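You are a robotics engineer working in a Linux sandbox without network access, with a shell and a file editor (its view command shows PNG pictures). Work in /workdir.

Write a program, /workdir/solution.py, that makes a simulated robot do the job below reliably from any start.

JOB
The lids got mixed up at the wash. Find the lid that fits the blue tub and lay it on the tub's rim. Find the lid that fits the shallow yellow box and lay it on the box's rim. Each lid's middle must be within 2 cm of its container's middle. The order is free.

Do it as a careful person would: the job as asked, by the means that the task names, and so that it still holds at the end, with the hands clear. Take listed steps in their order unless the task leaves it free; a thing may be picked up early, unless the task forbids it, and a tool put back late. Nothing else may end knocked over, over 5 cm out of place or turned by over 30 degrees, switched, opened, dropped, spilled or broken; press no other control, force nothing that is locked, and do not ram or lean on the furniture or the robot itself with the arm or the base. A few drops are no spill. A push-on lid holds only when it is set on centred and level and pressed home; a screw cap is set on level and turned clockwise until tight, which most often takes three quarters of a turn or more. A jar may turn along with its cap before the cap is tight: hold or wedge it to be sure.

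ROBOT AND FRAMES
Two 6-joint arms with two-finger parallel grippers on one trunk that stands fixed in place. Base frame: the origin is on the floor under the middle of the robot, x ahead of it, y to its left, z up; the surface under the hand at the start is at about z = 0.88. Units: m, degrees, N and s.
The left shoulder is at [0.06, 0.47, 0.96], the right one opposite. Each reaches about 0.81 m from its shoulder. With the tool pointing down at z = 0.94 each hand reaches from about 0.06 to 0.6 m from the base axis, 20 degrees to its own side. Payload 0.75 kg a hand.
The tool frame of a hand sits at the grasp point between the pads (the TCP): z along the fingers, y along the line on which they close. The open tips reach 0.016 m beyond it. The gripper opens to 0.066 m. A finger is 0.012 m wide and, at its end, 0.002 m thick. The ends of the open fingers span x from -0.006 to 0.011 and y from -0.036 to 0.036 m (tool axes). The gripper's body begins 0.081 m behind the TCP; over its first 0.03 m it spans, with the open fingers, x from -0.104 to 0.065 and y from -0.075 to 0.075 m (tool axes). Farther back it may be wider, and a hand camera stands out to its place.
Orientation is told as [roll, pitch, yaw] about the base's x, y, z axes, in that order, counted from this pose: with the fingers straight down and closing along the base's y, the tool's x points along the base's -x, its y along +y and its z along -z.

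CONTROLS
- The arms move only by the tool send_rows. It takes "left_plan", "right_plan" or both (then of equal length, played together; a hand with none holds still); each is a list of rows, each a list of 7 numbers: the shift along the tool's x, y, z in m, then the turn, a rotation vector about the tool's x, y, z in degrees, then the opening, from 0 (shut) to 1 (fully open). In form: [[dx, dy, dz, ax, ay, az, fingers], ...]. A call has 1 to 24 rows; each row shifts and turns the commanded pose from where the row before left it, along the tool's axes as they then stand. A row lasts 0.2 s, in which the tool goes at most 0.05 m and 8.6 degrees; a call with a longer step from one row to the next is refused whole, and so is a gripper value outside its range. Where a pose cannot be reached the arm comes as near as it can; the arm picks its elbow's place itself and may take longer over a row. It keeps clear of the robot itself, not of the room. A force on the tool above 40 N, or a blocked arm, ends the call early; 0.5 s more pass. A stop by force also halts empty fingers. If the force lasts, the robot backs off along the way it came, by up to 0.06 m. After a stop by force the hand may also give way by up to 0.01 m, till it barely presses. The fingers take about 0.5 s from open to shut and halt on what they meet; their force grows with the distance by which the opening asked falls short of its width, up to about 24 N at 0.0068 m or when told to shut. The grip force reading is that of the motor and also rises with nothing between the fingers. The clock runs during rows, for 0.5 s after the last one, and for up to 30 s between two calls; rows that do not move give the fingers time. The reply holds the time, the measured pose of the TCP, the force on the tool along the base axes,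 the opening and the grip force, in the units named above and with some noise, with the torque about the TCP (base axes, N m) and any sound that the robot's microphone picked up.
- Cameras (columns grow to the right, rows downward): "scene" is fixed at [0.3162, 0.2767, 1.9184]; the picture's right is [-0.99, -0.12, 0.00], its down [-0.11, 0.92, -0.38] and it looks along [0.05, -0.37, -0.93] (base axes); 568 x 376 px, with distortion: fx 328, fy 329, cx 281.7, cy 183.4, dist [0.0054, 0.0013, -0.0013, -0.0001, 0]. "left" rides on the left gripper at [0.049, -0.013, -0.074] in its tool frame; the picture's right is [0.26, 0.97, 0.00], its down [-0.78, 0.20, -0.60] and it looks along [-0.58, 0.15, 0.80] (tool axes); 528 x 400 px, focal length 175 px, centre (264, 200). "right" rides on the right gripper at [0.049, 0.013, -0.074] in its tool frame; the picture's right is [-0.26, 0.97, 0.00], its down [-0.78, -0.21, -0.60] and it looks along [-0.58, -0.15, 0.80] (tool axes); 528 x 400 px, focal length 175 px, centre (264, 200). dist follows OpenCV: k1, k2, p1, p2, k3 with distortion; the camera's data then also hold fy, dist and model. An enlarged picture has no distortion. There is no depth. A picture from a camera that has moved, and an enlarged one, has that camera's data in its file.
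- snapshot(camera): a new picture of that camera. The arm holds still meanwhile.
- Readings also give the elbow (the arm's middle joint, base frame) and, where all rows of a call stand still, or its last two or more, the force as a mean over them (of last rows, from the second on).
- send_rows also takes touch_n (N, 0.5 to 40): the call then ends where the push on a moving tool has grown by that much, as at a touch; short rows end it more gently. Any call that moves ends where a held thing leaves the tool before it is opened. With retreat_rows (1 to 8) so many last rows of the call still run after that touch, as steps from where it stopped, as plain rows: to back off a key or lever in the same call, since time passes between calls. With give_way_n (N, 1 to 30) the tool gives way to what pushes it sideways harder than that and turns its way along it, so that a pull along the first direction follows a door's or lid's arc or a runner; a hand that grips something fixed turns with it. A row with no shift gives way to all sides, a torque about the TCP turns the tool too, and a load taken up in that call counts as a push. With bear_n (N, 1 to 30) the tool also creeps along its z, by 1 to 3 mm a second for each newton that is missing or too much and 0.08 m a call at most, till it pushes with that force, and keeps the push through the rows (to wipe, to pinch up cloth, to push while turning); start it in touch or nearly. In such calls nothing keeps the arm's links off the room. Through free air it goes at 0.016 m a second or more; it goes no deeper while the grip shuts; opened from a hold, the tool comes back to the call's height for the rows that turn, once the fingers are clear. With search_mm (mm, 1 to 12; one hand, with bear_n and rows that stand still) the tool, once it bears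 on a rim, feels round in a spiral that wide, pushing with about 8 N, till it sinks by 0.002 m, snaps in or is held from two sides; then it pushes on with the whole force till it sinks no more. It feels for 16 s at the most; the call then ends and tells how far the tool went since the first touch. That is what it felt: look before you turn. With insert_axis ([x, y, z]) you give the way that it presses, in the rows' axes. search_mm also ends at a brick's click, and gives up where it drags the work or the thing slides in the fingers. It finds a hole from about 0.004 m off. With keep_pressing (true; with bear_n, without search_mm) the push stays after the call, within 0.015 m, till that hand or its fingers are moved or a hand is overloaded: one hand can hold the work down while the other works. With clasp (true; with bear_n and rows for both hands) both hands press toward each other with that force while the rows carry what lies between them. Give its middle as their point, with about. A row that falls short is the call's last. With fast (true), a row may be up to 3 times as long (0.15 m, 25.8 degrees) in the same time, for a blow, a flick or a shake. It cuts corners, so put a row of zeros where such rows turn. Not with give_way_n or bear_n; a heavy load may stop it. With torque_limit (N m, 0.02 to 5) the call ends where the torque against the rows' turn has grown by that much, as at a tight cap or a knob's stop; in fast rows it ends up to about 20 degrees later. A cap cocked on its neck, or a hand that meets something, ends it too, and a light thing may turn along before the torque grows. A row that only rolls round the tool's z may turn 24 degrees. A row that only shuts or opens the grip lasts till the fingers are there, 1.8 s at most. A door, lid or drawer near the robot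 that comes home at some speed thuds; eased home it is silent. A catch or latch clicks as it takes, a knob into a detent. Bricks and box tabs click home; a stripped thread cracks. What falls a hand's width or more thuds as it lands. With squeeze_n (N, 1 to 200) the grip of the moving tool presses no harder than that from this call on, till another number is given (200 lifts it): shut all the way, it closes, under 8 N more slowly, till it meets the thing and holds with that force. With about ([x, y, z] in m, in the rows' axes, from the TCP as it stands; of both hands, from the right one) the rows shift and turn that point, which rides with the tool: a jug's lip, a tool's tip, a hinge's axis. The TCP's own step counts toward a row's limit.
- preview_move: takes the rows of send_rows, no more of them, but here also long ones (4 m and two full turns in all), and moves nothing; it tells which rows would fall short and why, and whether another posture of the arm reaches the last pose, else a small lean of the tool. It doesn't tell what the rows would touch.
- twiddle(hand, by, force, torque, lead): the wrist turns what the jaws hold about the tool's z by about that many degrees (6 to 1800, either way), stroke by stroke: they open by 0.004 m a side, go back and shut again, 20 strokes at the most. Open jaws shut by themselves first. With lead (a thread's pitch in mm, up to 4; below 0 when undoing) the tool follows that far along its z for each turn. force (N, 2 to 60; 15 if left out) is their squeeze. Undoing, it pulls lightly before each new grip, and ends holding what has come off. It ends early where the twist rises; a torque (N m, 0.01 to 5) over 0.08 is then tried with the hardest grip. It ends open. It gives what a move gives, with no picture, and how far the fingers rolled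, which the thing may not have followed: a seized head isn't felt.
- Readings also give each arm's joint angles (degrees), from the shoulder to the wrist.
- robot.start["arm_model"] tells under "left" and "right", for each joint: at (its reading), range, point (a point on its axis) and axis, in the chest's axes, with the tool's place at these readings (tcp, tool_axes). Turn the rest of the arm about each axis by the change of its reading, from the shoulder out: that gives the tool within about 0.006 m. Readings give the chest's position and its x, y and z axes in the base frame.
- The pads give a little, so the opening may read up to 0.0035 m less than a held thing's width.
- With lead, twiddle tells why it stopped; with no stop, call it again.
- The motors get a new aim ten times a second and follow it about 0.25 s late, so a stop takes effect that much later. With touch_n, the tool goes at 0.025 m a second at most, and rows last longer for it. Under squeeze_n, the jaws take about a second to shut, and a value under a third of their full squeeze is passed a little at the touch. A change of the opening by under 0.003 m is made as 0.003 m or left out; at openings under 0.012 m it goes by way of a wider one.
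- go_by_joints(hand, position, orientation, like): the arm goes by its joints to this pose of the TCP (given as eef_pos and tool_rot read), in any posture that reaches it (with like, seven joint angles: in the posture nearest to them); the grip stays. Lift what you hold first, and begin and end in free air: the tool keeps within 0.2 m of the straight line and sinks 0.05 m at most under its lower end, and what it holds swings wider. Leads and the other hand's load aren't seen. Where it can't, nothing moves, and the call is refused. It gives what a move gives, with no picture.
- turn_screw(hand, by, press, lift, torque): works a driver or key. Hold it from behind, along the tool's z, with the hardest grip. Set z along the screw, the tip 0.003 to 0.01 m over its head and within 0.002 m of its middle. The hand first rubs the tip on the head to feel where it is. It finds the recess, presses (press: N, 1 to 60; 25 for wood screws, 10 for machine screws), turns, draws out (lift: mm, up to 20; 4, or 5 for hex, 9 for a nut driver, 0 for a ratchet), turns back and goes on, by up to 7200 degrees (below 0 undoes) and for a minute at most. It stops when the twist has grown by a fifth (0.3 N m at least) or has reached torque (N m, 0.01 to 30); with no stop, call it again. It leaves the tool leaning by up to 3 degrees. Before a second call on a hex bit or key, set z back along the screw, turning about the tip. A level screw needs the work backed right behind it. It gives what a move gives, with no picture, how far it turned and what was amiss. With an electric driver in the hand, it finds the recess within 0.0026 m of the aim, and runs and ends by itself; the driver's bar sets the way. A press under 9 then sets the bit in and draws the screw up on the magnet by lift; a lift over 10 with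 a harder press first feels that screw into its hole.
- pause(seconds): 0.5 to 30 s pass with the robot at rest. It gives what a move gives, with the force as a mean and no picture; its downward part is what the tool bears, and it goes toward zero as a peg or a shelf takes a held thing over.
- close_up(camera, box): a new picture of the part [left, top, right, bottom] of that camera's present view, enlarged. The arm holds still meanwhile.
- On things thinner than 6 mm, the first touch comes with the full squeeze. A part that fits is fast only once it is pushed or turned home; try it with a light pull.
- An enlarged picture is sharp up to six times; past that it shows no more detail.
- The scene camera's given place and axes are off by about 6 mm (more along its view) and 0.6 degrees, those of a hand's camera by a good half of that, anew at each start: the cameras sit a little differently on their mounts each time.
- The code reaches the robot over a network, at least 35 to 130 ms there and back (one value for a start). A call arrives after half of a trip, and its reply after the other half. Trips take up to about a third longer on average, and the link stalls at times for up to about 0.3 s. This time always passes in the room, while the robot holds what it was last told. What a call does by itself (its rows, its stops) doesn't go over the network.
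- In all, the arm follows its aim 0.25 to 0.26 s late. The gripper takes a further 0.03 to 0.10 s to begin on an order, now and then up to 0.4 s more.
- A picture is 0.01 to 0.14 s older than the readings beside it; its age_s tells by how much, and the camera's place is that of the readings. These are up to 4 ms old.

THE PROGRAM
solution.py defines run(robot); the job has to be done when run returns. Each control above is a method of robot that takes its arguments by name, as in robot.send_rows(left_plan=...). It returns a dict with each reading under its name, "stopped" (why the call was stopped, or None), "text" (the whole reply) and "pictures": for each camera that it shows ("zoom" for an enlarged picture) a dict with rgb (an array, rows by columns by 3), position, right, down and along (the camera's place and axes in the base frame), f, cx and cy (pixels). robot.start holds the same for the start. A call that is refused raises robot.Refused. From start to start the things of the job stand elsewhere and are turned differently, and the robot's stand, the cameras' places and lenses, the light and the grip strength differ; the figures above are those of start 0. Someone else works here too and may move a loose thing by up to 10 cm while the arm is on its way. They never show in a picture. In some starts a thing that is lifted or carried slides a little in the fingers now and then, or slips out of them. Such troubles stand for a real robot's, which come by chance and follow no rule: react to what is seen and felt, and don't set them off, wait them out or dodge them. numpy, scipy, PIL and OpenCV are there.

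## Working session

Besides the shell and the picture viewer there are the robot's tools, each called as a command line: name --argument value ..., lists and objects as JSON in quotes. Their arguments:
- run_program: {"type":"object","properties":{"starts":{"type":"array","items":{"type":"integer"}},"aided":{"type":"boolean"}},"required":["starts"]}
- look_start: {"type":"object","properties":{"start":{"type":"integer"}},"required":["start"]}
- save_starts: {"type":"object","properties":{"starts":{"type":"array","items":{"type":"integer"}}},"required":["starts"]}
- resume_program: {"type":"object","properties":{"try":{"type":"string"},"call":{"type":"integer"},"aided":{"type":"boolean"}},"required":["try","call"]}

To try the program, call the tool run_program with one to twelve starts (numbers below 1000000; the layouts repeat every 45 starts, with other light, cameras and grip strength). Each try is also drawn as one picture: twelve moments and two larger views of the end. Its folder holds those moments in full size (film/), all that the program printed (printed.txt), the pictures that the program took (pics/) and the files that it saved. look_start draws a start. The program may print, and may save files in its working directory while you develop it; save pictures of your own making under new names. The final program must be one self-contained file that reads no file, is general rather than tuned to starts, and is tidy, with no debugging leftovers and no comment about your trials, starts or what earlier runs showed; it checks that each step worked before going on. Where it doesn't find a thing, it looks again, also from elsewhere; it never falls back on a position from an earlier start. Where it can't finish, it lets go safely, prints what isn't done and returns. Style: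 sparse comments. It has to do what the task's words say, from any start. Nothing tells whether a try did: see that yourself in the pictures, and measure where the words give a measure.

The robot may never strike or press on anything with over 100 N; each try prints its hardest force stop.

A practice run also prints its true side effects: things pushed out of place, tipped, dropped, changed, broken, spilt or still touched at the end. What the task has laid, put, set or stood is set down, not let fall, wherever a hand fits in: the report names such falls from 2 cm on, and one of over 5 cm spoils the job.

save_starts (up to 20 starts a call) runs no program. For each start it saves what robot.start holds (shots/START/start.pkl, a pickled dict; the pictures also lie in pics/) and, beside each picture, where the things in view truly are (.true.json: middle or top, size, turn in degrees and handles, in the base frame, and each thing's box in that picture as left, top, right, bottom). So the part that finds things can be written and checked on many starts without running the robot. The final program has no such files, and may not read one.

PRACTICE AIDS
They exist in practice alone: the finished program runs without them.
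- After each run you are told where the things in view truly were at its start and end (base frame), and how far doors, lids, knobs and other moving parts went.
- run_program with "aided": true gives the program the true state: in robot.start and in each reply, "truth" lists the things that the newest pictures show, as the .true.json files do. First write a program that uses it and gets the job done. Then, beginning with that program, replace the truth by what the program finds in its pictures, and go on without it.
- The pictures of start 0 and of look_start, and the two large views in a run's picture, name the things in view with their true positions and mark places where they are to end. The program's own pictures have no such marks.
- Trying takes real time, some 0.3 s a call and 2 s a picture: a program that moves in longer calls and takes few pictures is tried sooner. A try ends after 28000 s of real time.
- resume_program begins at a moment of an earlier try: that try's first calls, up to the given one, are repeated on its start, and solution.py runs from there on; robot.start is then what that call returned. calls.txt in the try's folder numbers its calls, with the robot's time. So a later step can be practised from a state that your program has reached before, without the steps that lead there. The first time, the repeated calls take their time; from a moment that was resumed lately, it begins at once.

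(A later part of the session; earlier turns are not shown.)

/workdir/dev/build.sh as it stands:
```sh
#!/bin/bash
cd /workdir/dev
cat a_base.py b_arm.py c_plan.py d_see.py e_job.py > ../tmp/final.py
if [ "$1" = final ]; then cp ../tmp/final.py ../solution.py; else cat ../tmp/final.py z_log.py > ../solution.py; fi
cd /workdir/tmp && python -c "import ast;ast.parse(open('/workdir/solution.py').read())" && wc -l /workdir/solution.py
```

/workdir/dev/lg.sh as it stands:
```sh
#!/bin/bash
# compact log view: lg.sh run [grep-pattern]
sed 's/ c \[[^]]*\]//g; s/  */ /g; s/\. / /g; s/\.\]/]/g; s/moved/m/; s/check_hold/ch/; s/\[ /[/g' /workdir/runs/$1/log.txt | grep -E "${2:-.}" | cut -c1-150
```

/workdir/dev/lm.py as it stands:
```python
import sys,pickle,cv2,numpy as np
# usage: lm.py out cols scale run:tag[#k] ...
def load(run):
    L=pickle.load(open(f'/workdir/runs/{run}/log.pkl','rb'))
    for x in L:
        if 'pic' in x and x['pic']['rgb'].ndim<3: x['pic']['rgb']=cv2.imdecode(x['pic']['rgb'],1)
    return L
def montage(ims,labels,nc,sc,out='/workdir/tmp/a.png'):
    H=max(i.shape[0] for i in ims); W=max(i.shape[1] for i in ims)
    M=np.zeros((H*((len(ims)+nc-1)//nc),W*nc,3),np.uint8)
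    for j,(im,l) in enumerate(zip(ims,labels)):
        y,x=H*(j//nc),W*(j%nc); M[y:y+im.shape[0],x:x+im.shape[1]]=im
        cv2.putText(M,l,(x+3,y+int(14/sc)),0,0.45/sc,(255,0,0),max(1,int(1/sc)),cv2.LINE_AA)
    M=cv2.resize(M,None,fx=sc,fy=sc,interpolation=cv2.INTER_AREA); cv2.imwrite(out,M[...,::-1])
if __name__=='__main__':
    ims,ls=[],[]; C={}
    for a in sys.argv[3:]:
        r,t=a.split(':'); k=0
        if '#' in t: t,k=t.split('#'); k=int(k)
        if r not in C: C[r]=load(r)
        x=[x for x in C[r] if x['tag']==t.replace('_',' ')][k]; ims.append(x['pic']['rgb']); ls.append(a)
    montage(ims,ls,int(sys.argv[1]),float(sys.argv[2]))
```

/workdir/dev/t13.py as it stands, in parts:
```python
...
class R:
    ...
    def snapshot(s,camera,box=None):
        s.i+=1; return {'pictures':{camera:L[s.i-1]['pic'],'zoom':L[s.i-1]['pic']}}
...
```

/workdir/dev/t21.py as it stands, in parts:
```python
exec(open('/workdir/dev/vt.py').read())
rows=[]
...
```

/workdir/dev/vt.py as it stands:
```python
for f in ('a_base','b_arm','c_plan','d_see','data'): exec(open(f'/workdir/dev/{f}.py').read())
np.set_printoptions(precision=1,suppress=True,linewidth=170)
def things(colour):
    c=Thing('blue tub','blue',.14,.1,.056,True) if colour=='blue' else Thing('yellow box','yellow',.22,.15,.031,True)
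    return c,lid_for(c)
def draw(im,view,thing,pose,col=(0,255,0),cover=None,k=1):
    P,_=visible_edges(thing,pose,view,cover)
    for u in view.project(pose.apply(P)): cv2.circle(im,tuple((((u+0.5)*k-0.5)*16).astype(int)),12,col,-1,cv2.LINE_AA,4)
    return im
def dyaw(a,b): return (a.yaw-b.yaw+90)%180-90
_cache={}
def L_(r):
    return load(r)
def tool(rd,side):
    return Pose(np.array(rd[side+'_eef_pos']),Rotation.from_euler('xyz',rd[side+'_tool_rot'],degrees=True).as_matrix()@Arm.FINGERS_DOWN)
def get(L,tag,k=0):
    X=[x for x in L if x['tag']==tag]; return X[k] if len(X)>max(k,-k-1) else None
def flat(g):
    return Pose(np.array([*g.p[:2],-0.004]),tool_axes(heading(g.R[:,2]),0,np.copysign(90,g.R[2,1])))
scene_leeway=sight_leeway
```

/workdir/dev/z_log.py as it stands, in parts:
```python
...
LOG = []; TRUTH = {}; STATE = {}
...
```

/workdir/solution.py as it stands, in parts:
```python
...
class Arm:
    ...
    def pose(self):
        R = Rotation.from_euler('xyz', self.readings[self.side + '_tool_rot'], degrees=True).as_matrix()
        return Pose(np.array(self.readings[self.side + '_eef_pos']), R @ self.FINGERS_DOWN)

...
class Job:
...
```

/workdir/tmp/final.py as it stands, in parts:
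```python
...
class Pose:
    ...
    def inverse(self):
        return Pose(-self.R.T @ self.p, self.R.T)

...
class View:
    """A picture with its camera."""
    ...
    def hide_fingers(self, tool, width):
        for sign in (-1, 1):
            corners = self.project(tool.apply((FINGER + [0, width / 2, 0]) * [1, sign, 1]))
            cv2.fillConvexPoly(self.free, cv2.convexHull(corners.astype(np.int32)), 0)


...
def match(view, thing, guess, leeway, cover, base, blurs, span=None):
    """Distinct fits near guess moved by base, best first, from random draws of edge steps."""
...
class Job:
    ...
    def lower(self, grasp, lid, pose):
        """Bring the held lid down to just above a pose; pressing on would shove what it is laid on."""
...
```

```bash
cd /workdir/dev; cat > pm.py <<'E'
import sys,glob,cv2
from lm import montage
r=sys.argv[1]; fs=[glob.glob(f'/workdir/runs/{r}/pics/{int(n):03d}_*.png')[0] for n in sys.argv[4].split(',')]
montage([cv2.imread(f)[...,::-1] for f in fs],[f.split('/')[-1] for f in fs],int(sys.argv[2]),float(sys.argv[3]))
E
python pm.py 029_start27 4 0.62 093,115,116,119,121,124,125,133,138,146,153,155; ./build.sh
```

```text
1197 /workdir/solution.py
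```

View /workdir/tmp/a.png

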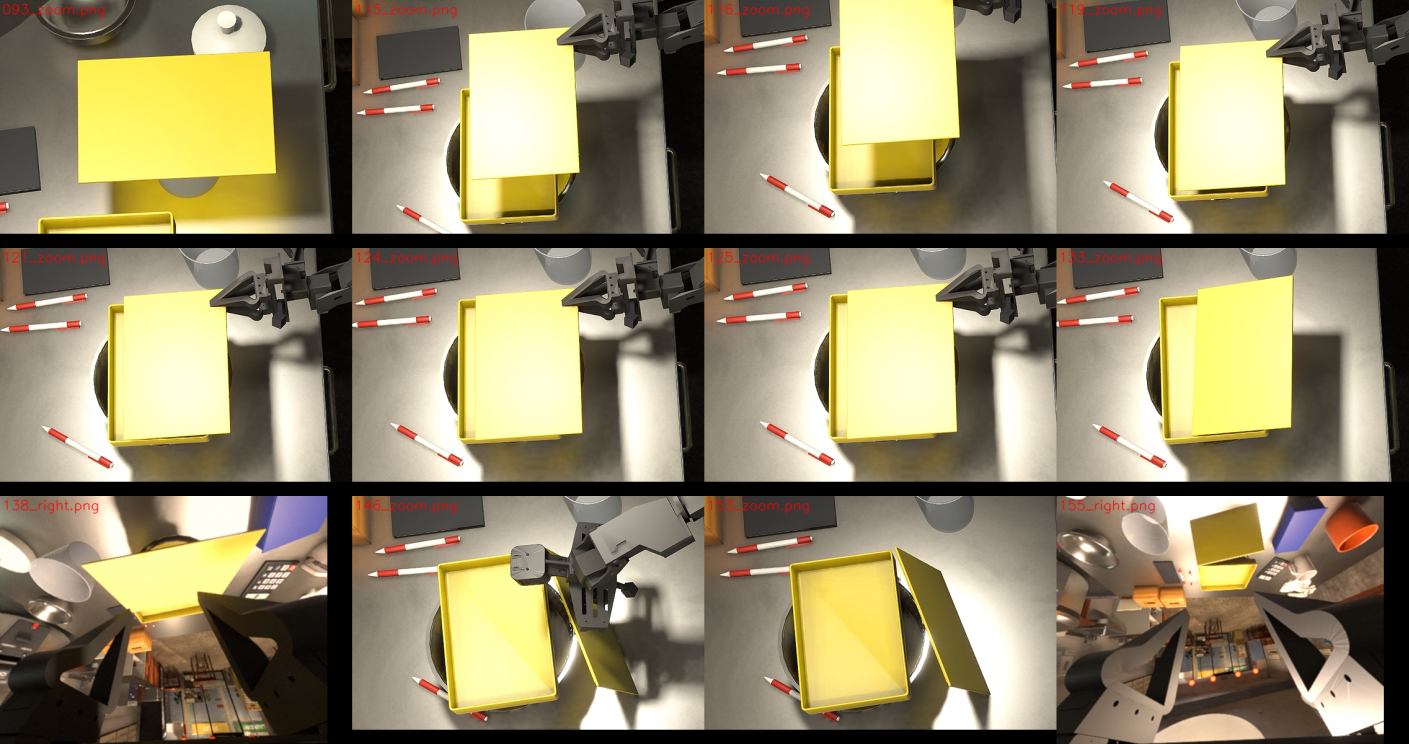

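run_program --starts '[27]' --aided true

```text
start 27: the program ran to its end; ended at 146 s after 136 calls; force stops 0; side effects: none; picture: runs/030_start27/film.png
truly, at the start (base frame, m): blue tub lid middle [0.42, 0.17, 1.009], turned -180.0 degrees; blue tub middle [0.463, -0.011, 0.908], turned -168.0 degrees; yellow food box lid middle [0.48, -0.5, 1.009], turned 90.0 degrees; yellow food box middle [0.56, -0.27, 1.006], turned 180.0 degrees; mixing bowl middle [0.56, -0.27, 0.935], turned 90.0 degrees; sugar pot middle [0.42, 0.17, 0.942], turned 90.0 degrees; measuring cup middle [0.48, -0.5, 0.943], turned 90.0 degrees
truly, at the end (base frame, m): blue tub lid middle [0.465, -0.011, 0.936], turned -168.0 degrees; blue tub middle [0.463, -0.011, 0.908], turned -168.0 degrees; yellow food box lid middle [0.559, -0.272, 1.024], turned 177.0 degrees; yellow food box middle [0.56, -0.27, 1.006], turned 180.0 degrees; sugar pot lid middle [0.42, -0.662, 0.915], turned 90.0 degrees; measuring cup middle [0.48, -0.5, 0.943], turned 90.0 degrees
truly, parts that move: calculator clear key slides from 0 (shut) to 2 (open) mm: -0 at the start, -0 to -0 on the way, -0 at the end; calculator zero key slides from 0 (shut) to 2 (open) mm: -0 at the start, -0 to -0 on the way, -0 at the end; calculator divide key slides from 0 (shut) to 2 (open) mm: -0 at the start, -0 to -0 on the way, -0 at the end; calculator equals key slides from 0 (shut) to 2 (open) mm: -0 at the start, -0 to -0 on the way, -0 at the end; calculator two key slides from 0 (shut) to 2 (open) mm: -0 at the start, -0 to -0 on the way, -0 at the end; calculator three key slides from 0 (shut) to 2 (open) mm: -0 at the start, -0 to -0 on the way, -0 at the end; calculator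 plus key slides from 0 (shut) to 2 (open) mm: -0 at the start, -0 to -0 on the way, -0 at the end; calculator five key slides from 0 (shut) to 2 (open) mm: -0 at the start, -0 to -0 on the way, -0 at the end
```

```bash
cd /workdir/dev; ./lg.sh 030_start27 | tail -24; python pm.py 029_start27 2 1.2 124,133; cat ../runs/029_start27/pics/133_zoom.json | head -c 900
```

```text
 #42 lower/ch lidy s0.64 u0.78 m [1.1 -1.7 -1.8] 1.0 err [12 -8 3] rel [-5 -34 63] y0 t4
 grip [1 0]
 #43 lower/ch lidy s0.68 u0.77 m [0 -0.1 -0.5] 0.3 err [12 -8 2] rel [-3 -34 39] y0 t3
 grip [-1 1]
 #44 lower/ch lidy s0.68 u0.77 m [-0.6 0.4 0 ] 0.2 err [13 -9 1] rel [-6 -35 25] y0 t3
 grip [0 0]
 #45 seen_past yely s0.78 u0.85 m [-0.1 -0.2 0 ] 0.0 err [10 -4 14] 
 #46 miss/check_lid lidy s0.69 u0.79 m [-24.8 -7.3 0 ] 7.8 err [11 -4 12] rel [7 -58 8] y-8 t0
 #47 miss yely s0.78 u0.86 m [-0.3 0.1 0 ] 0.1 err [10 -4 14] rel [7 -58 8] y-8 t0
 #47 miss yely s0.78 u0.86 m [-0.3 0.1 0 ] 0.1 err [10 -4 14] rel [7 -58 8] y-8 t0
 #49 push/approach/place_tool/survey lidy s0.55 u0.68 m [-6.5 5.6 -9.9] 3.5 err [5 1 2] 
 shut attempt/push right w 0.0 E [-10 -4.4 -7.2] 3.5 t 129.9
 #50 push/check_lid lidy s0.53 u0.69 m [-6.8 3.1 -0.2] 3.3 err [11 -5 11] rel [3 -7 8] y-5 t0
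 #51 push/check_lid lidy s0.53 u0.70 m [-1.3 2.2 -0.3] 1.8 err [10 -4 13] rel [2 -1 6] y-3 t1
 #52 miss/check_lid lidy s0.79 u0.86 m [0.6 -0.1 -0.9] 1.1 err [11 -4 13] rel [2 -1 6] y-3 t1
 #53 miss yely s0.70 u0.76 m [0.8 -0.2 0 ] 0.5 err [11 -4 14] rel [2 -1 6] y-3 t1
 #53 miss yely s0.71 u0.77 m [0.4 -0.1 0 ] 0.2 err [11 -4 14] rel [2 -1 6] y-3 t1
 #54 unfinished/miss/check_lid lidb s0.82 u0.89 m [-0 -0 1.2] 1.1 err [13 -4 3] rel [-2 0 4] y0 t0
 #55 unfinished/miss blub s0.83 u0.97 m [0.1 -0.4 0 ] 0.1 err [14 -3 0] rel [-2 0 4] y0 t0
 #55 unfinished/miss blub s0.83 u0.97 m [0.1 -0.4 0 ] 0.1 err [14 -3 0] rel [-2 0 4] y0 t0
 #56 unfinished/miss/check_lid lidy s0.79 u0.86 m [-0 0 -0.9] 1.1 err [11 -4 13] rel [2 -1 6] y-3 t1
 #57 unfinished/miss yely s0.69 u0.76 m [0.7 -0.2 0 ] 0.5 err [11 -4 14] rel [2 -1 6] y-3 t1
 #57 unfinished/miss yely s0.71 u0.77 m [0.4 -0.1 0 ] 0.2 err [11 -4 14] rel [2 -1 6] y-3 t1
END 144.6 rel [-2 0 4] y0 t0 | rel [2 -1 6] y-3 t1
{"position": [0.3774, 0.0885, 2.0909], "right": [-0.9982, 0.0599, 0.0], "down": [0.0584, 0.9731, -0.223], "along": [-0.0134, -0.2226, -0.9748], "f": 1226.6, "cx": 486.8, "cy": 304.3, "age_s": 0.073}
```

View /workdir/tmp/a.png

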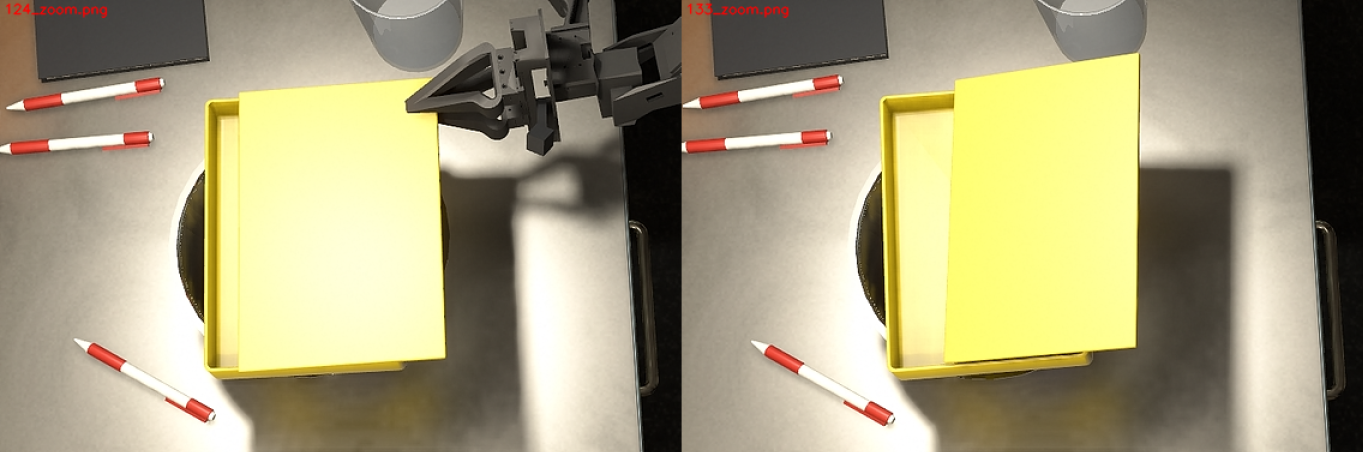

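```bash
cd /workdir/dev; cat > y_data.py <<'E'

_ch0=Job.check_hold
def check_hold(self,grasp,lid,*a):
    r=_ch0(self,grasp,lid,*a); arm=grasp.arm
    c=[c for c,l in self.pairs if l is lid][0]
    self.robot.snapshot(camera=arm.side); P=lambda p:(p.p,p.R)
    LOG[-1].update(tag='extra',side=arm.side,tool=P(arm.tool),pose=P(arm.pose),grip=P(grasp.grip),cont=P(c.pose),colour=c.colour,eye=self.scene.whole.pose.p,width=arm.width,gside=grasp.side)
    return r
Job.check_hold=check_hold
E
./build.sh; cat y_data.py >> ../solution.py
```

```text
1197 /workdir/solution.py
```

run_program --starts '[27,72,117,65,66,69,70,74,75,76,225,226]' --aided true

```text
start 27: the program ran to its end; ended at 140 s after 136 calls; force stops 0; side effects: none; picture: runs/031_start27/film.png
truly, at the start (base frame, m): blue tub lid middle [0.42, 0.17, 1.009], turned -180.0 degrees; blue tub middle [0.463, -0.011, 0.908], turned -168.0 degrees; yellow food box lid middle [0.48, -0.5, 1.009], turned 90.0 degrees; yellow food box middle [0.56, -0.27, 1.006], turned 180.0 degrees; mixing bowl middle [0.56, -0.27, 0.935], turned 90.0 degrees; sugar pot middle [0.42, 0.17, 0.942], turned 90.0 degrees; measuring cup middle [0.48, -0.5, 0.943], turned 90.0 degrees
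truly, at the end (base frame, m): blue tub lid middle [0.464, -0.01, 0.936], turned -168.0 degrees; blue tub middle [0.463, -0.011, 0.908], turned -168.0 degrees; yellow food box lid middle [0.56, -0.276, 1.024], turned 178.0 degrees; yellow food box middle [0.56, -0.27, 1.006], turned 180.0 degrees; sugar pot lid middle [0.42, -0.662, 0.915], turned 90.0 degrees; measuring cup middle [0.48, -0.5, 0.943], turned 90.0 degrees
truly, parts that move: calculator clear key slides from 0 (shut) to 2 (open) mm: -0 at the start, -0 to -0 on the way, -0 at the end; calculator zero key slides from 0 (shut) to 2 (open) mm: -0 at the start, -0 to -0 on the way, -0 at the end; calculator divide key slides from 0 (shut) to 2 (open) mm: -0 at the start, -0 to -0 on the way, -0 at the end; calculator equals key slides from 0 (shut) to 2 (open) mm: -0 at the start, -0 to -0 on the way, -0 at the end; calculator two key slides from 0 (shut) to 2 (open) mm: -0 at the start, -0 to -0 on the way, -0 at the end; calculator three key slides from 0 (shut) to 2 (open) mm: -0 at the start, -0 to -0 on the way, -0 at the end; calculator plus key slides from 0 (shut) to 2 (open) mm: -0 at the start, -0 to -0 on the way, -0 at the end; calculator five key slides from 0 (shut) to 2 (open) mm: -0 at the start, -0 to -0 on the way, -0 at the end

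start 72: the program ran to its end; ended at 150 s after 152 calls; force stops 0; side effects: none; picture: runs/031_start72/film.png
truly, at the start (base frame, m): blue tub lid middle [0.42, 0.17, 1.009], turned -180.0 degrees; blue tub middle [0.463, -0.011, 0.908], turned -168.0 degrees; yellow food box lid middle [0.48, -0.5, 1.009], turned 90.0 degrees; yellow food box middle [0.56, -0.27, 1.006], turned 180.0 degrees; mixing bowl middle [0.56, -0.27, 0.935], turned 90.0 degrees; sugar pot middle [0.42, 0.17, 0.942], turned 90.0 degrees; measuring cup middle [0.48, -0.5, 0.943], turned 90.0 degrees; mug middle [0.617, 0.166, 0.936], turned -85.0 degrees; top counter drawer middle [0.543, 0.399, 0.744], slid to 0.0 (shut 0.0, open 0.46)
truly, at the end (base frame, m): blue tub lid middle [0.463, -0.008, 0.936], turned -167.0 degrees; blue tub middle [0.463, -0.011, 0.908], turned -168.0 degrees; yellow food box lid middle [0.56, -0.269, 1.022], turned 178.0 degrees; yellow food box middle [0.56, -0.27, 1.006], turned 180.0 degrees; sugar pot lid middle [0.42, -0.662, 0.915], turned 90.0 degrees; measuring cup middle [0.48, -0.5, 0.943], turned 90.0 degrees
truly, parts that move: top counter drawer slides from 0 (shut) to 460 (open) mm: 0 at the start, 0 to 0 on the way, 0 at the end; calculator zero key slides from 0 (shut) to 2 (open) mm: -0 at the start, -0 to -0 on the way, -0 at the end; calculator divide key slides from 0 (shut) to 2 (open) mm: -0 at the start, -0 to -0 on the way, -0 at the end; calculator equals key slides from 0 (shut) to 2 (open) mm: -0 at the start, -0 to -0 on the way, -0 at the end; calculator two key slides from 0 (shut) to 2 (open) mm: -0 at the start, -0 to -0 on the way, -0 at the end; calculator three key slides from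 0 (shut) to 2 (open) mm: -0 at the start, -0 to -0 on the way, -0 at the end; calculator plus key slides from 0 (shut) to 2 (open) mm: -0 at the start, -0 to -0 on the way, -0 at the end; calculator five key slides from 0 (shut) to 2 (open) mm: -0 at the start, -0 to -0 on the way, -0 at the end

start 117: the program ran to its end; ended at 150 s after 152 calls; force stops 0; side effects: none; picture: runs/031_start117/film.png
truly, at the start (base frame, m): blue tub lid middle [0.42, 0.17, 1.009], turned -180.0 degrees; blue tub middle [0.463, -0.011, 0.908], turned -168.0 degrees; yellow food box lid middle [0.48, -0.5, 1.009], turned 90.0 degrees; yellow food box middle [0.56, -0.27, 1.006], turned -180.0 degrees; measuring cup middle [0.48, -0.5, 0.943], turned 90.0 degrees; mixing bowl middle [0.56, -0.27, 0.935], turned 90.0 degrees; sugar pot middle [0.42, 0.17, 0.942], turned 90.0 degrees; sugar pot lid middle [0.42, -0.662, 0.915], turned 90.0 degrees; mug middle [0.617, 0.167, 0.936], turned -85.0 degrees; top counter drawer middle [0.543, 0.399, 0.744], slid to 0.0 (shut 0.0, open 0.46)
truly, at the end (base frame, m): blue tub lid middle [0.463, -0.011, 0.936], turned -167.0 degrees; blue tub middle [0.463, -0.011, 0.908], turned -168.0 degrees; yellow food box lid middle [0.56, -0.269, 1.022], turned 180.0 degrees; yellow food box middle [0.56, -0.27, 1.006], turned -180.0 degrees; sugar pot lid middle [0.42, -0.662, 0.915], turned 90.0 degrees; measuring cup middle [0.48, -0.5, 0.943], turned 90.0 degrees
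truly, parts that move: top counter drawer slides from 0 (shut) to 460 (open) mm: 0 at the start, 0 to 0 on the way, 0 at the end; calculator zero key slides from 0 (shut) to 2 (open) mm: -0 at the start, -0 to -0 on the way, -0 at the end; calculator divide key slides from 0 (shut) to 2 (open) mm: -0 at the start, -0 to -0 on the way, -0 at the end; calculator equals key slides from 0 (shut) to 2 (open) mm: -0 at the start, -0 to -0 on the way, -0 at the end; calculator one key slides from 0 (shut) to 2 (open) mm: -0 at the start, -0 to -0 on the way, -0 at the end; calculator two key slides from 0 (shut) to 2 (open) mm: -0 at the start, -0 to -0 on the way, -0 at the end; calculator three key slides from 0 (shut) to 2 (open) mm: -0 at the start, -0 to -0 on the way, -0 at the end; calculator plus key slides from 0 (shut) to 2 (open) mm: -0 at the start, -0 to -0 on the way, -0 at the end

start 65: the program ran to its end; ended at 175 s after 170 calls; force stops 0; side effects: none; picture: runs/031_start65/film.png
truly, at the start (base frame, m): blue tub lid middle [0.42, 0.27, 1.009], turned -180.0 degrees; blue tub middle [0.42, 0.018, 0.908], turned -5.0 degrees; yellow food box lid middle [0.48, -0.4, 1.009], turned 90.0 degrees; yellow food box middle [0.56, -0.17, 1.006], turned 180.0 degrees; sugar pot middle [0.42, 0.27, 0.942], turned 90.0 degrees; measuring cup middle [0.48, -0.4, 0.943], turned 90.0 degrees; mixing bowl middle [0.56, -0.17, 0.935], turned 90.0 degrees; mug middle [0.617, 0.266, 0.936], turned -85.0 degrees
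truly, at the end (base frame, m): blue tub lid middle [0.422, 0.019, 0.936], turned 174.0 degrees; blue tub middle [0.421, 0.018, 0.908], turned -5.0 degrees; yellow food box lid middle [0.571, -0.169, 1.022], turned 180.0 degrees; yellow food box middle [0.571, -0.17, 1.006], turned 180.0 degrees; sugar pot lid middle [0.455, -0.6, 0.915], turned 90.0 degrees; measuring cup middle [0.48, -0.4, 0.943], turned 90.0 degrees
truly, parts that move: calculator clear key slides from 0 (shut) to 2 (open) mm: -0 at the start, -0 to -0 on the way, -0 at the end; calculator zero key slides from 0 (shut) to 2 (open) mm: -0 at the start, -0 to -0 on the way, -0 at the end; calculator divide key slides from 0 (shut) to 2 (open) mm: -0 at the start, -0 to -0 on the way, -0 at the end; calculator equals key slides from 0 (shut) to 2 (open) mm: -0 at the start, -0 to -0 on the way, -0 at the end; calculator one key slides from 0 (shut) to 2 (open) mm: -0 at the start, -0 to -0 on the way, -0 at the end; calculator two key slides from 0 (shut) to 2 (open) mm: -0 at the start, -0 to -0 on the way, -0 at the end; calculator three key slides from 0 (shut) to 2 (open) mm: -0 at the start, -0 to -0 on the way, -0 at the end; calculator plus key slides from 0 (shut) to 2 (open) mm: -0 at the start, -0 to -0 on the way, -0 at the end

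start 66: the program ran to its end; ended at 197 s after 189 calls; force stops 0; side effects: none; picture: runs/031_start66/film.png
truly, at the start (base frame, m): blue tub lid middle [0.47, 0.22, 1.009], turned -180.0 degrees; blue tub middle [0.413, -0.037, 0.908], turned -111.0 degrees; yellow food box lid middle [0.53, -0.45, 1.009], turned 90.0 degrees; yellow food box middle [0.61, -0.22, 1.006], turned 180.0 degrees; sugar pot middle [0.47, 0.22, 0.942], turned 90.0 degrees; mixing bowl middle [0.61, -0.22, 0.935], turned 90.0 degrees; measuring cup middle [0.53, -0.45, 0.943], turned 90.0 degrees
truly, at the end (base frame, m): blue tub lid middle [0.411, -0.037, 0.936], turned -114.0 degrees; blue tub middle [0.412, -0.037, 0.908], turned -111.0 degrees; yellow food box lid middle [0.61, -0.22, 1.022], turned -179.0 degrees; yellow food box middle [0.609, -0.221, 1.006], turned -180.0 degrees; sugar pot lid middle [0.431, -0.65, 0.915], turned 90.0 degrees; measuring cup middle [0.53, -0.45, 0.943], turned 90.0 degrees
truly, parts that move: calculator clear key slides from 0 (shut) to 2 (open) mm: -0 at the start, -0 to -0 on the way, -0 at the end; calculator zero key slides from 0 (shut) to 2 (open) mm: -0 at the start, -0 to -0 on the way, -0 at the end; calculator one key slides from 0 (shut) to 2 (open) mm: -0 at the start, -0 to -0 on the way, -0 at the end; calculator divide key slides from 0 (shut) to 2 (open) mm: -0 at the start, -0 to -0 on the way, -0 at the end; calculator two key slides from 0 (shut) to 2 (open) mm: -0 at the start, -0 to -0 on the way, -0 at the end; top counter drawer slides from 0 (shut) to 460 (open) mm: 0 at the start, 0 to 0 on the way, 0 at the end; calculator four key slides from 0 (shut) to 2 (open) mm: -0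 at the start, -0 to -0 on the way, -0 at the end; calculator equals key slides from 0 (shut) to 2 (open) mm: -0 at the start, -0 to -0 on the way, -0 at the end

start 69: the program ran to its end; ended at 149 s after 150 calls; force stops 0; side effects: none; picture: runs/031_start69/film.png
truly, at the start (base frame, m): blue tub lid middle [0.47, 0.22, 1.009], turned -180.0 degrees; blue tub middle [0.503, -0.018, 0.908], turned -156.0 degrees; yellow food box lid middle [0.53, -0.45, 1.009], turned 90.0 degrees; yellow food box middle [0.61, -0.22, 1.006], turned 180.0 degrees; measuring cup middle [0.53, -0.45, 0.943], turned 90.0 degrees; mixing bowl middle [0.61, -0.22, 0.935], turned 90.0 degrees
truly, at the end (base frame, m): blue tub lid middle [0.505, -0.018, 0.936], turned -156.0 degrees; blue tub middle [0.504, -0.018, 0.908], turned -156.0 degrees; yellow food box lid middle [0.61, -0.217, 1.022], turned -179.0 degrees; yellow food box middle [0.61, -0.22, 1.006], turned -180.0 degrees; sugar pot lid middle [0.47, -0.609, 0.915], turned 90.0 degrees; measuring cup middle [0.53, -0.45, 0.943], turned 90.0 degrees
truly, parts that move: calculator clear key slides from 0 (shut) to 2 (open) mm: -0 at the start, -0 to -0 on the way, -0 at the end; calculator zero key slides from 0 (shut) to 2 (open) mm: -0 at the start, -0 to -0 on the way, -0 at the end; calculator divide key slides from 0 (shut) to 2 (open) mm: -0 at the start, -0 to -0 on the way, -0 at the end; calculator equals key slides from 0 (shut) to 2 (open) mm: -0 at the start, -0 to -0 on the way, -0 at the end; calculator one key slides from 0 (shut) to 2 (open) mm: -0 at the start, -0 to -0 on the way, -0 at the end; calculator two key slides from 0 (shut) to 2 (open) mm: -0 at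 the start, -0 to -0 on the way, -0 at the end; calculator three key slides from 0 (shut) to 2 (open) mm: -0 at the start, -0 to -0 on the way, -0 at the end; calculator plus key slides from 0 (shut) to 2 (open) mm: -0 at the start, -0 to -0 on the way, -0 at the end

start 70: the program ran to its end; ended at 155 s after 144 calls; force stops 0; side effects: none; picture: runs/031_start70/film.png
truly, at the start (base frame, m): blue tub lid middle [0.42, 0.17, 1.009], turned -180.0 degrees; blue tub middle [0.492, -0.052, 0.908], turned 155.0 degrees; yellow food box lid middle [0.48, -0.5, 1.009], turned 90.0 degrees; yellow food box middle [0.56, -0.27, 1.006], turned 180.0 degrees; mixing bowl middle [0.56, -0.27, 0.935], turned 90.0 degrees; measuring cup middle [0.48, -0.5, 0.943], turned 90.0 degrees; sugar pot middle [0.42, 0.17, 0.942], turned 90.0 degrees; mug middle [0.617, 0.166, 0.936], turned -85.0 degrees; top counter drawer middle [0.543, 0.399, 0.744], slid to 0.0 (shut 0.0, open 0.46); sugar pot lid middle [0.42, -0.637, 0.915], turned 90.0 degrees
truly, at the end (base frame, m): blue tub lid middle [0.493, -0.05, 0.936], turned 156.0 degrees; blue tub middle [0.492, -0.052, 0.908], turned 155.0 degrees; yellow food box lid middle [0.56, -0.266, 1.022], turned 180.0 degrees; yellow food box middle [0.56, -0.27, 1.006], turned -180.0 degrees; sugar pot lid middle [0.42, -0.637, 0.915], turned 90.0 degrees; measuring cup middle [0.48, -0.5, 0.943], turned 90.0 degrees
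truly, parts that move: top counter drawer slides from 0 (shut) to 460 (open) mm: 0 at the start, 0 to 0 on the way, 0 at the end; calculator clear key slides from 0 (shut) to 2 (open) mm: -0 at the start, -0 to -0 on the way, -0 at the end; calculator zero key slides from 0 (shut) to 2 (open) mm: -0 at the start, -0 to -0 on the way, -0 at the end; calculator two key slides from 0 (shut) to 2 (open) mm: -0 at the start, -0 to -0 on the way, -0 at the end; calculator one key slides from 0 (shut) to 2 (open) mm: -0 at the start, -0 to -0 on the way, -0 at the end; calculator four key slides from 0 (shut) to 2 (open) mm: -0 at the start, -0 to -0 on the way, -0 at the end; calculator five key slides from 0 (shut) to 2 (open) mm: -0 at the start, -0 to -0 on the way, -0 at the end; calculator six key slides from 0 (shut) to 2 (open) mm: -0 at the start, -0 to -0 on the way, -0 at the end

start 74: the program ran to its end; ended at 144 s after 142 calls; force stops 0; side effects: none; picture: runs/031_start74/film.png
truly, at the start (base frame, m): blue tub lid middle [0.42, 0.17, 1.009], turned -180.0 degrees; blue tub middle [0.374, -0.06, 0.908], turned 168.0 degrees; yellow food box lid middle [0.48, -0.5, 1.009], turned 90.0 degrees; yellow food box middle [0.56, -0.27, 1.006], turned 180.0 degrees; mixing bowl middle [0.56, -0.27, 0.935], turned 90.0 degrees; measuring cup middle [0.48, -0.5, 0.943], turned 90.0 degrees; sugar pot middle [0.42, 0.17, 0.942], turned 90.0 degrees; mug middle [0.617, 0.166, 0.936], turned -85.0 degrees; top counter drawer middle [0.543, 0.399, 0.744], slid to 0.0 (shut 0.0, open 0.46)
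truly, at the end (base frame, m): blue tub lid middle [0.374, -0.06, 0.936], turned 168.0 degrees; blue tub middle [0.374, -0.06, 0.908], turned 168.0 degrees; yellow food box lid middle [0.56, -0.269, 1.022], turned 179.0 degrees; yellow food box middle [0.56, -0.27, 1.006], turned 180.0 degrees; sugar pot lid middle [0.42, -0.656, 0.915], turned 90.0 degrees; measuring cup middle [0.48, -0.5, 0.943], turned 90.0 degrees
truly, parts that move: top counter drawer slides from 0 (shut) to 460 (open) mm: 0 at the start, 0 to 0 on the way, 0 at the end; calculator clear key slides from 0 (shut) to 2 (open) mm: -0 at the start, -0 to -0 on the way, -0 at the end; calculator zero key slides from 0 (shut) to 2 (open) mm: -0 at the start, -0 to -0 on the way, -0 at the end; calculator divide key slides from 0 (shut) to 2 (open) mm: -0 at the start, -0 to -0 on the way, -0 at the end; calculator equals key slides from 0 (shut) to 2 (open) mm: -0 at the start, -0 to -0 on the way, -0 at the end; calculator one key slides from 0 (shut) to 2 (open) mm: -0 at the start, -0 to -0 on the way, -0 at the end; calculator two key slides from 0 (shut) to 2 (open) mm: -0 at the start, -0 to -0 on the way, -0 at the end; calculator three key slides from 0 (shut) to 2 (open) mm: -0 at the start, -0 to -0 on the way, -0 at the end

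start 75: the program ran to its end; ended at 155 s after 152 calls; force stops 0; side effects: none; picture: runs/031_start75/film.png
truly, at the start (base frame, m): blue tub lid middle [0.42, 0.22, 1.009], turned -180.0 degrees; blue tub middle [0.444, 0.002, 0.908], turned -119.0 degrees; yellow food box lid middle [0.48, -0.45, 1.009], turned 90.0 degrees; yellow food box middle [0.56, -0.22, 1.006], turned 180.0 degrees; mixing bowl middle [0.56, -0.22, 0.935], turned 90.0 degrees; sugar pot middle [0.42, 0.22, 0.942], turned 90.0 degrees; measuring cup middle [0.48, -0.45, 0.943], turned 90.0 degrees
truly, at the end (base frame, m): blue tub lid middle [0.446, 0.002, 0.936], turned -120.0 degrees; blue tub middle [0.445, 0.002, 0.908], turned -119.0 degrees; yellow food box lid middle [0.559, -0.217, 1.022], turned -179.0 degrees; yellow food box middle [0.56, -0.22, 1.006], turned -180.0 degrees; sugar pot lid middle [0.462, -0.65, 0.915], turned 90.0 degrees; measuring cup middle [0.48, -0.45, 0.943], turned 90.0 degrees
truly, parts that move: calculator zero key slides from 0 (shut) to 2 (open) mm: -0 at the start, -0 to -0 on the way, -0 at the end; calculator one key slides from 0 (shut) to 2 (open) mm: -0 at the start, -0 to -0 on the way, -0 at the end; calculator divide key slides from 0 (shut) to 2 (open) mm: -0 at the start, -0 to -0 on the way, -0 at the end; calculator equals key slides from 0 (shut) to 2 (open) mm: -0 at the start, -0 to -0 on the way, -0 at the end; calculator two key slides from 0 (shut) to 2 (open) mm: -0 at the start, -0 to -0 on the way, -0 at the end; calculator three key slides from 0 (shut) to 2 (open) mm: -0 at the start, -0 to -0 on the way, -0 at the end; calculator four key slides from 0 (shut) to 2 (open) mm: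 -0 at the start, -0 to -0 on the way, -0 at the end; calculator plus key slides from 0 (shut) to 2 (open) mm: -0 at the start, -0 to -0 on the way, -0 at the end

start 76: the program ran to its end; ended at 142 s after 143 calls; force stops 0; side effects: none; picture: runs/031_start76/film.png
truly, at the start (base frame, m): blue tub lid middle [0.42, 0.17, 1.009], turned -180.0 degrees; blue tub middle [0.468, -0.053, 0.908], turned -160.0 degrees; yellow food box lid middle [0.48, -0.5, 1.009], turned 90.0 degrees; yellow food box middle [0.56, -0.27, 1.006], turned 180.0 degrees; mixing bowl middle [0.56, -0.27, 0.935], turned 90.0 degrees; sugar pot middle [0.42, 0.17, 0.942], turned 90.0 degrees; measuring cup middle [0.48, -0.5, 0.943], turned 90.0 degrees; mug middle [0.617, 0.166, 0.936], turned -85.0 degrees; top counter drawer middle [0.543, 0.399, 0.744], slid to 0.0 (shut 0.0, open 0.46)
truly, at the end (base frame, m): blue tub lid middle [0.47, -0.048, 0.936], turned -160.0 degrees; blue tub middle [0.471, -0.052, 0.908], turned -160.0 degrees; yellow food box lid middle [0.56, -0.27, 1.022], turned 180.0 degrees; yellow food box middle [0.56, -0.27, 1.006], turned 180.0 degrees; measuring cup middle [0.48, -0.5, 0.943], turned 90.0 degrees; sugar pot lid middle [0.42, -0.746, 0.915], turned 90.0 degrees
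truly, parts that move: top counter drawer slides from 0 (shut) to 460 (open) mm: 0 at the start, 0 to 0 on the way, 0 at the end; calculator zero key slides from 0 (shut) to 2 (open) mm: -0 at the start, -0 to -0 on the way, -0 at the end; calculator divide key slides from 0 (shut) to 2 (open) mm: -0 at the start, -0 to -0 on the way, -0 at the end; calculator one key slides from 0 (shut) to 2 (open) mm: -0 at the start, -0 to -0 on the way, -0 at the end; calculator equals key slides from 0 (shut) to 2 (open) mm: -0 at the start, -0 to -0 on the way, -0 at the end; calculator two key slides from 0 (shut) to 2 (open) mm: -0 at the start, -0 to -0 on the way, -0 at the end; calculator three key slides from 0 (shut) to 2 (open) mm: -0 at the start, -0 to -0 on the way, -0 at the end; calculator plus key slides from 0 (shut) to 2 (open) mm: -0 at the start, -0 to -0 on the way, -0 at the end

start 225: the program ran to its end; ended at 144 s after 144 calls; force stops 0; side effects: none; picture: runs/031_start225/film.png
truly, at the start (base frame, m): blue tub lid middle [0.42, 0.27, 1.009], turned -180.0 degrees; blue tub middle [0.395, 0.11, 0.908], turned -160.0 degrees; yellow food box lid middle [0.48, -0.4, 1.009], turned 90.0 degrees; yellow food box middle [0.56, -0.17, 1.006], turned 180.0 degrees; sugar pot middle [0.42, 0.27, 0.942], turned 90.0 degrees; mixing bowl middle [0.56, -0.17, 0.935], turned 90.0 degrees; measuring cup middle [0.48, -0.4, 0.943], turned 90.0 degrees; calculator equals key middle [0.62, 0.137, 0.899], slid to -0.0 (shut 0.0, open 0.002); calculator divide key middle [0.625, 0.16, 0.899], slid to -0.0 (shut 0.0, open 0.002); calculator zero key middle [0.63, 0.184, 0.899], slid to -0.0 (shut 0.0, open 0.002); calculator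 plus key middle [0.643, 0.132, 0.899], slid to -0.0 (shut 0.0, open 0.002); mug middle [0.617, 0.266, 0.936], turned -85.0 degrees; calculator three key middle [0.648, 0.156, 0.899], slid to -0.0 (shut 0.0, open 0.002)
truly, at the end (base frame, m): blue tub lid middle [0.398, 0.112, 0.936], turned -159.0 degrees; blue tub middle [0.396, 0.11, 0.908], turned -160.0 degrees; yellow food box lid middle [0.56, -0.169, 1.022], turned -179.0 degrees; yellow food box middle [0.56, -0.17, 1.006], turned 180.0 degrees; sugar pot lid middle [0.453, -0.6, 0.915], turned 90.0 degrees; measuring cup middle [0.48, -0.4, 0.943], turned 90.0 degrees
truly, parts that move: calculator equals key slides from 0 (shut) to 2 (open) mm: -0 at the start, -0 to -0 on the way, -0 at the end; calculator divide key slides from 0 (shut) to 2 (open) mm: -0 at the start, -0 to -0 on the way, -0 at the end; calculator zero key slides from 0 (shut) to 2 (open) mm: -0 at the start, -0 to -0 on the way, -0 at the end; calculator plus key slides from 0 (shut) to 2 (open) mm: -0 at the start, -0 to -0 on the way, -0 at the end; calculator three key slides from 0 (shut) to 2 (open) mm: -0 at the start, -0 to -0 on the way, -0 at the end; calculator one key slides from 0 (shut) to 2 (open) mm: -0 at the start, -0 to -0 on the way, -0 at the end; calculator two key slides from 0 (shut) to 2 (open) mm: -0 at the start, -0 to -0 on the way, -0 at the end; calculator four key slides from 0 (shut) to 2 (open) mm: -0 at the start, -0 to -0 on the way, -0 at the end
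yellow box: no hand can push the lid of the yellow box further

start 226: the program ran to its end; ended at 171 s after 154 calls; force stops 0; side effects: none; picture: runs/031_start226/film.png
truly, at the start (base frame, m): blue tub lid middle [0.42, 0.22, 1.009], turned -180.0 degrees; blue tub middle [0.37, -0.01, 0.908], turned 87.0 degrees; yellow food box lid middle [0.48, -0.45, 1.009], turned 90.0 degrees; yellow food box middle [0.56, -0.22, 1.006], turned 180.0 degrees; sugar pot middle [0.42, 0.22, 0.942], turned 90.0 degrees; mixing bowl middle [0.56, -0.22, 0.935], turned 90.0 degrees; measuring cup middle [0.48, -0.45, 0.943], turned 90.0 degrees; calculator equals key middle [0.62, 0.087, 0.899], slid to -0.0 (shut 0.0, open 0.002); calculator divide key middle [0.625, 0.11, 0.899], slid to -0.0 (shut 0.0, open 0.002); mug middle [0.617, 0.216, 0.936], turned -85.0 degrees; calculator zero key middle [0.63, 0.134, 0.899], slid to -0.0 (shut 0.0, open 0.002); calculator plus key middle [0.643, 0.082, 0.899], slid to -0.0 (shut 0.0, open 0.002); calculator clear key middle [0.635, 0.157, 0.899], slid to -0.0 (shut 0.0, open 0.002); calculator three key middle [0.648, 0.106, 0.899], slid to -0.0 (shut 0.0, open 0.002); calculator two key middle [0.653, 0.129, 0.899], slid to -0.0 (shut 0.0, open 0.002)
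truly, at the end (base frame, m): blue tub lid middle [0.37, -0.01, 0.936], turned -93.0 degrees; blue tub middle [0.37, -0.01, 0.908], turned 87.0 degrees; yellow food box lid middle [0.556, -0.218, 1.022], turned 180.0 degrees; yellow food box middle [0.56, -0.22, 1.006], turned 180.0 degrees; sugar pot lid middle [0.398, -0.65, 0.915], turned 90.0 degrees; measuring cup middle [0.48, -0.45, 0.943], turned 90.0 degrees
truly, parts that move: calculator equals key slides from 0 (shut) to 2 (open) mm: -0 at the start, -0 to -0 on the way, -0 at the end; calculator divide key slides from 0 (shut) to 2 (open) mm: -0 at the start, -0 to -0 on the way, -0 at the end; calculator zero key slides from 0 (shut) to 2 (open) mm: -0 at the start, -0 to -0 on the way, -0 at the end; calculator plus key slides from 0 (shut) to 2 (open) mm: -0 at the start, -0 to -0 on the way, -0 at the end; calculator clear key slides from 0 (shut) to 2 (open) mm: -0 at the start, -0 to -0 on the way, -0 at the end; calculator three key slides from 0 (shut) to 2 (open) mm: -0 at the start, -0 to -0 on the way, -0 at the end; calculator two key slides from 0 (shut) to 2 (open) mm: -0 at the start, -0 to -0 on the way, -0 at the end; calculator one key slides from 0 (shut) to 2 (open) mm: -0 at the start, -0 to -0 on the way, -0 at the end
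```

```bash
cd /workdir/dev; cat > sum.sh <<'E'
#!/bin/bash
cd /workdir/runs; for r in $@; do echo -n "${r:4}: "; ../dev/lg.sh $r | awk '/lower.*ch/ {last=$0} /miss\/check_lid/ { if(last!=""){ split(last,a,"rel"); split($0,b,"rel"); match(last,/lid[by]/); printf "%s%s ->%s | ", substr(last,RSTART+3,1), a[2], b[2]; last=""} } /shut.*push/ {n++} /PRINT|NOTE/ {m=m" "substr($0,1,50)} END {print "pushes",n,m}'; done
E
chmod +x sum.sh; cd ../runs; ../dev/sum.sh 031*; cd ../dev; cat > t22.py <<'E'
exec(open('/workdir/dev/vt.py').read())
ims=[];ls=[]
for a in sys.argv[1:]:
    r,col=a.split(':'); X=[x for x in load(r) if x['tag']=='extra' and x['colour']==col]
    for x in X[:4]:
        c,l=things(col); v=View(x['pic']); T,P,G,C=[Pose(*x[k]) for k in('tool','pose','grip','cont')]
        v.hide_fingers(P,x['width']); M=P@T.inverse(); im=x['pic']['rgb'].copy()
        draw(im,v,c,M@C,(255,0,0),replace(l,pose=M@T@G.inverse())); draw(im,v,l,M@T@G.inverse(),(0,255,255))
        ims.append(im); ls.append(a[-12:])
montage(ims,ls,4,0.75)
E
python t22.py 031_start27:yellow 031_start65:yellow 031_start66:blue
```

```text
start117: b [21 1 22] y0 t8 -> [23 1 6] y1 t2 | y [-2 -42 13] y0 t3 -> [-2 -42 6] y0 t2 | pushes 2 
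start225: b [24 -0 23] y0 t8 -> [26 -1 7] y0 t2 | y [2 -32 7] y1 t1 -> [1 -33 6] y1 t2 | pushes 2  NOTE attempt/withdraw None [('left hand out of rea PRINT yellow box: no hand can push the lid of the 
start226: b [-0 27 18] y0 t8 -> [-0 28 7] y-1 t3 | y [-2 -29 11] y0 t1 -> [-2 -29 6] y0 t2 | pushes 2 
start27: b [32 -1 16] y0 t9 -> [34 -1 7] y0 t2 | y [-4 -34 25] y0 t3 -> [7 -61 8] y-4 t0 | pushes 2 
start65: b [-25 1 18] y0 t9 -> [-26 2 7] y0 t2 | y [0 -35 15] y0 t4 -> [-1 -35 6] y-1 t2 | pushes 3 
start66: b [-2 -28 24] y1 t8 -> [-3 -29 7] y0 t3 | y [-1 -36 15] y0 t3 -> [-1 -37 6] y-0 t2 | pushes 4  NOTE attempt/withdraw None [('left hand out of rea NOTE attempt/bring/take/approach None [('right han
start69: b [28 1 17] y0 t9 -> [28 1 7] y0 t2 | y [-2 -34 17] y0 t4 -> [-2 -35 6] y-0 t2 | pushes 2 
start70: b [28 -1 21] y0 t8 -> [29 -1 7] y0 t2 | y [-3 -31 22] y0 t3 -> [-4 -31 6] y-0 t2 | pushes 2  NOTE attempt/miss/withdraw None [('left hand out o
start72: b [27 -2 12] y1 t6 -> [28 -2 7] y1 t2 | y [-3 -24 25] y0 t4 -> [0 -36 6] y-4 t2 | pushes 2 
start74: b [24 1 19] y-1 t7 -> [26 1 7] y-1 t2 | y [0 -24 13] y-1 t3 -> [0 -24 6] y-1 t2 | pushes 2 
start75: b [-2 -25 14] y0 t8 -> [-2 -26 7] y0 t3 | y [-2 -37 18] y0 t4 -> [-1 -37 6] y1 t2 | pushes 2 
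start76: b [27 -4 20] y0 t10 -> [29 -4 8] y0 t0 | y [-1 -39 15] y0 t5 -> [-1 -40 6] y0 t2 | pushes 2 
```

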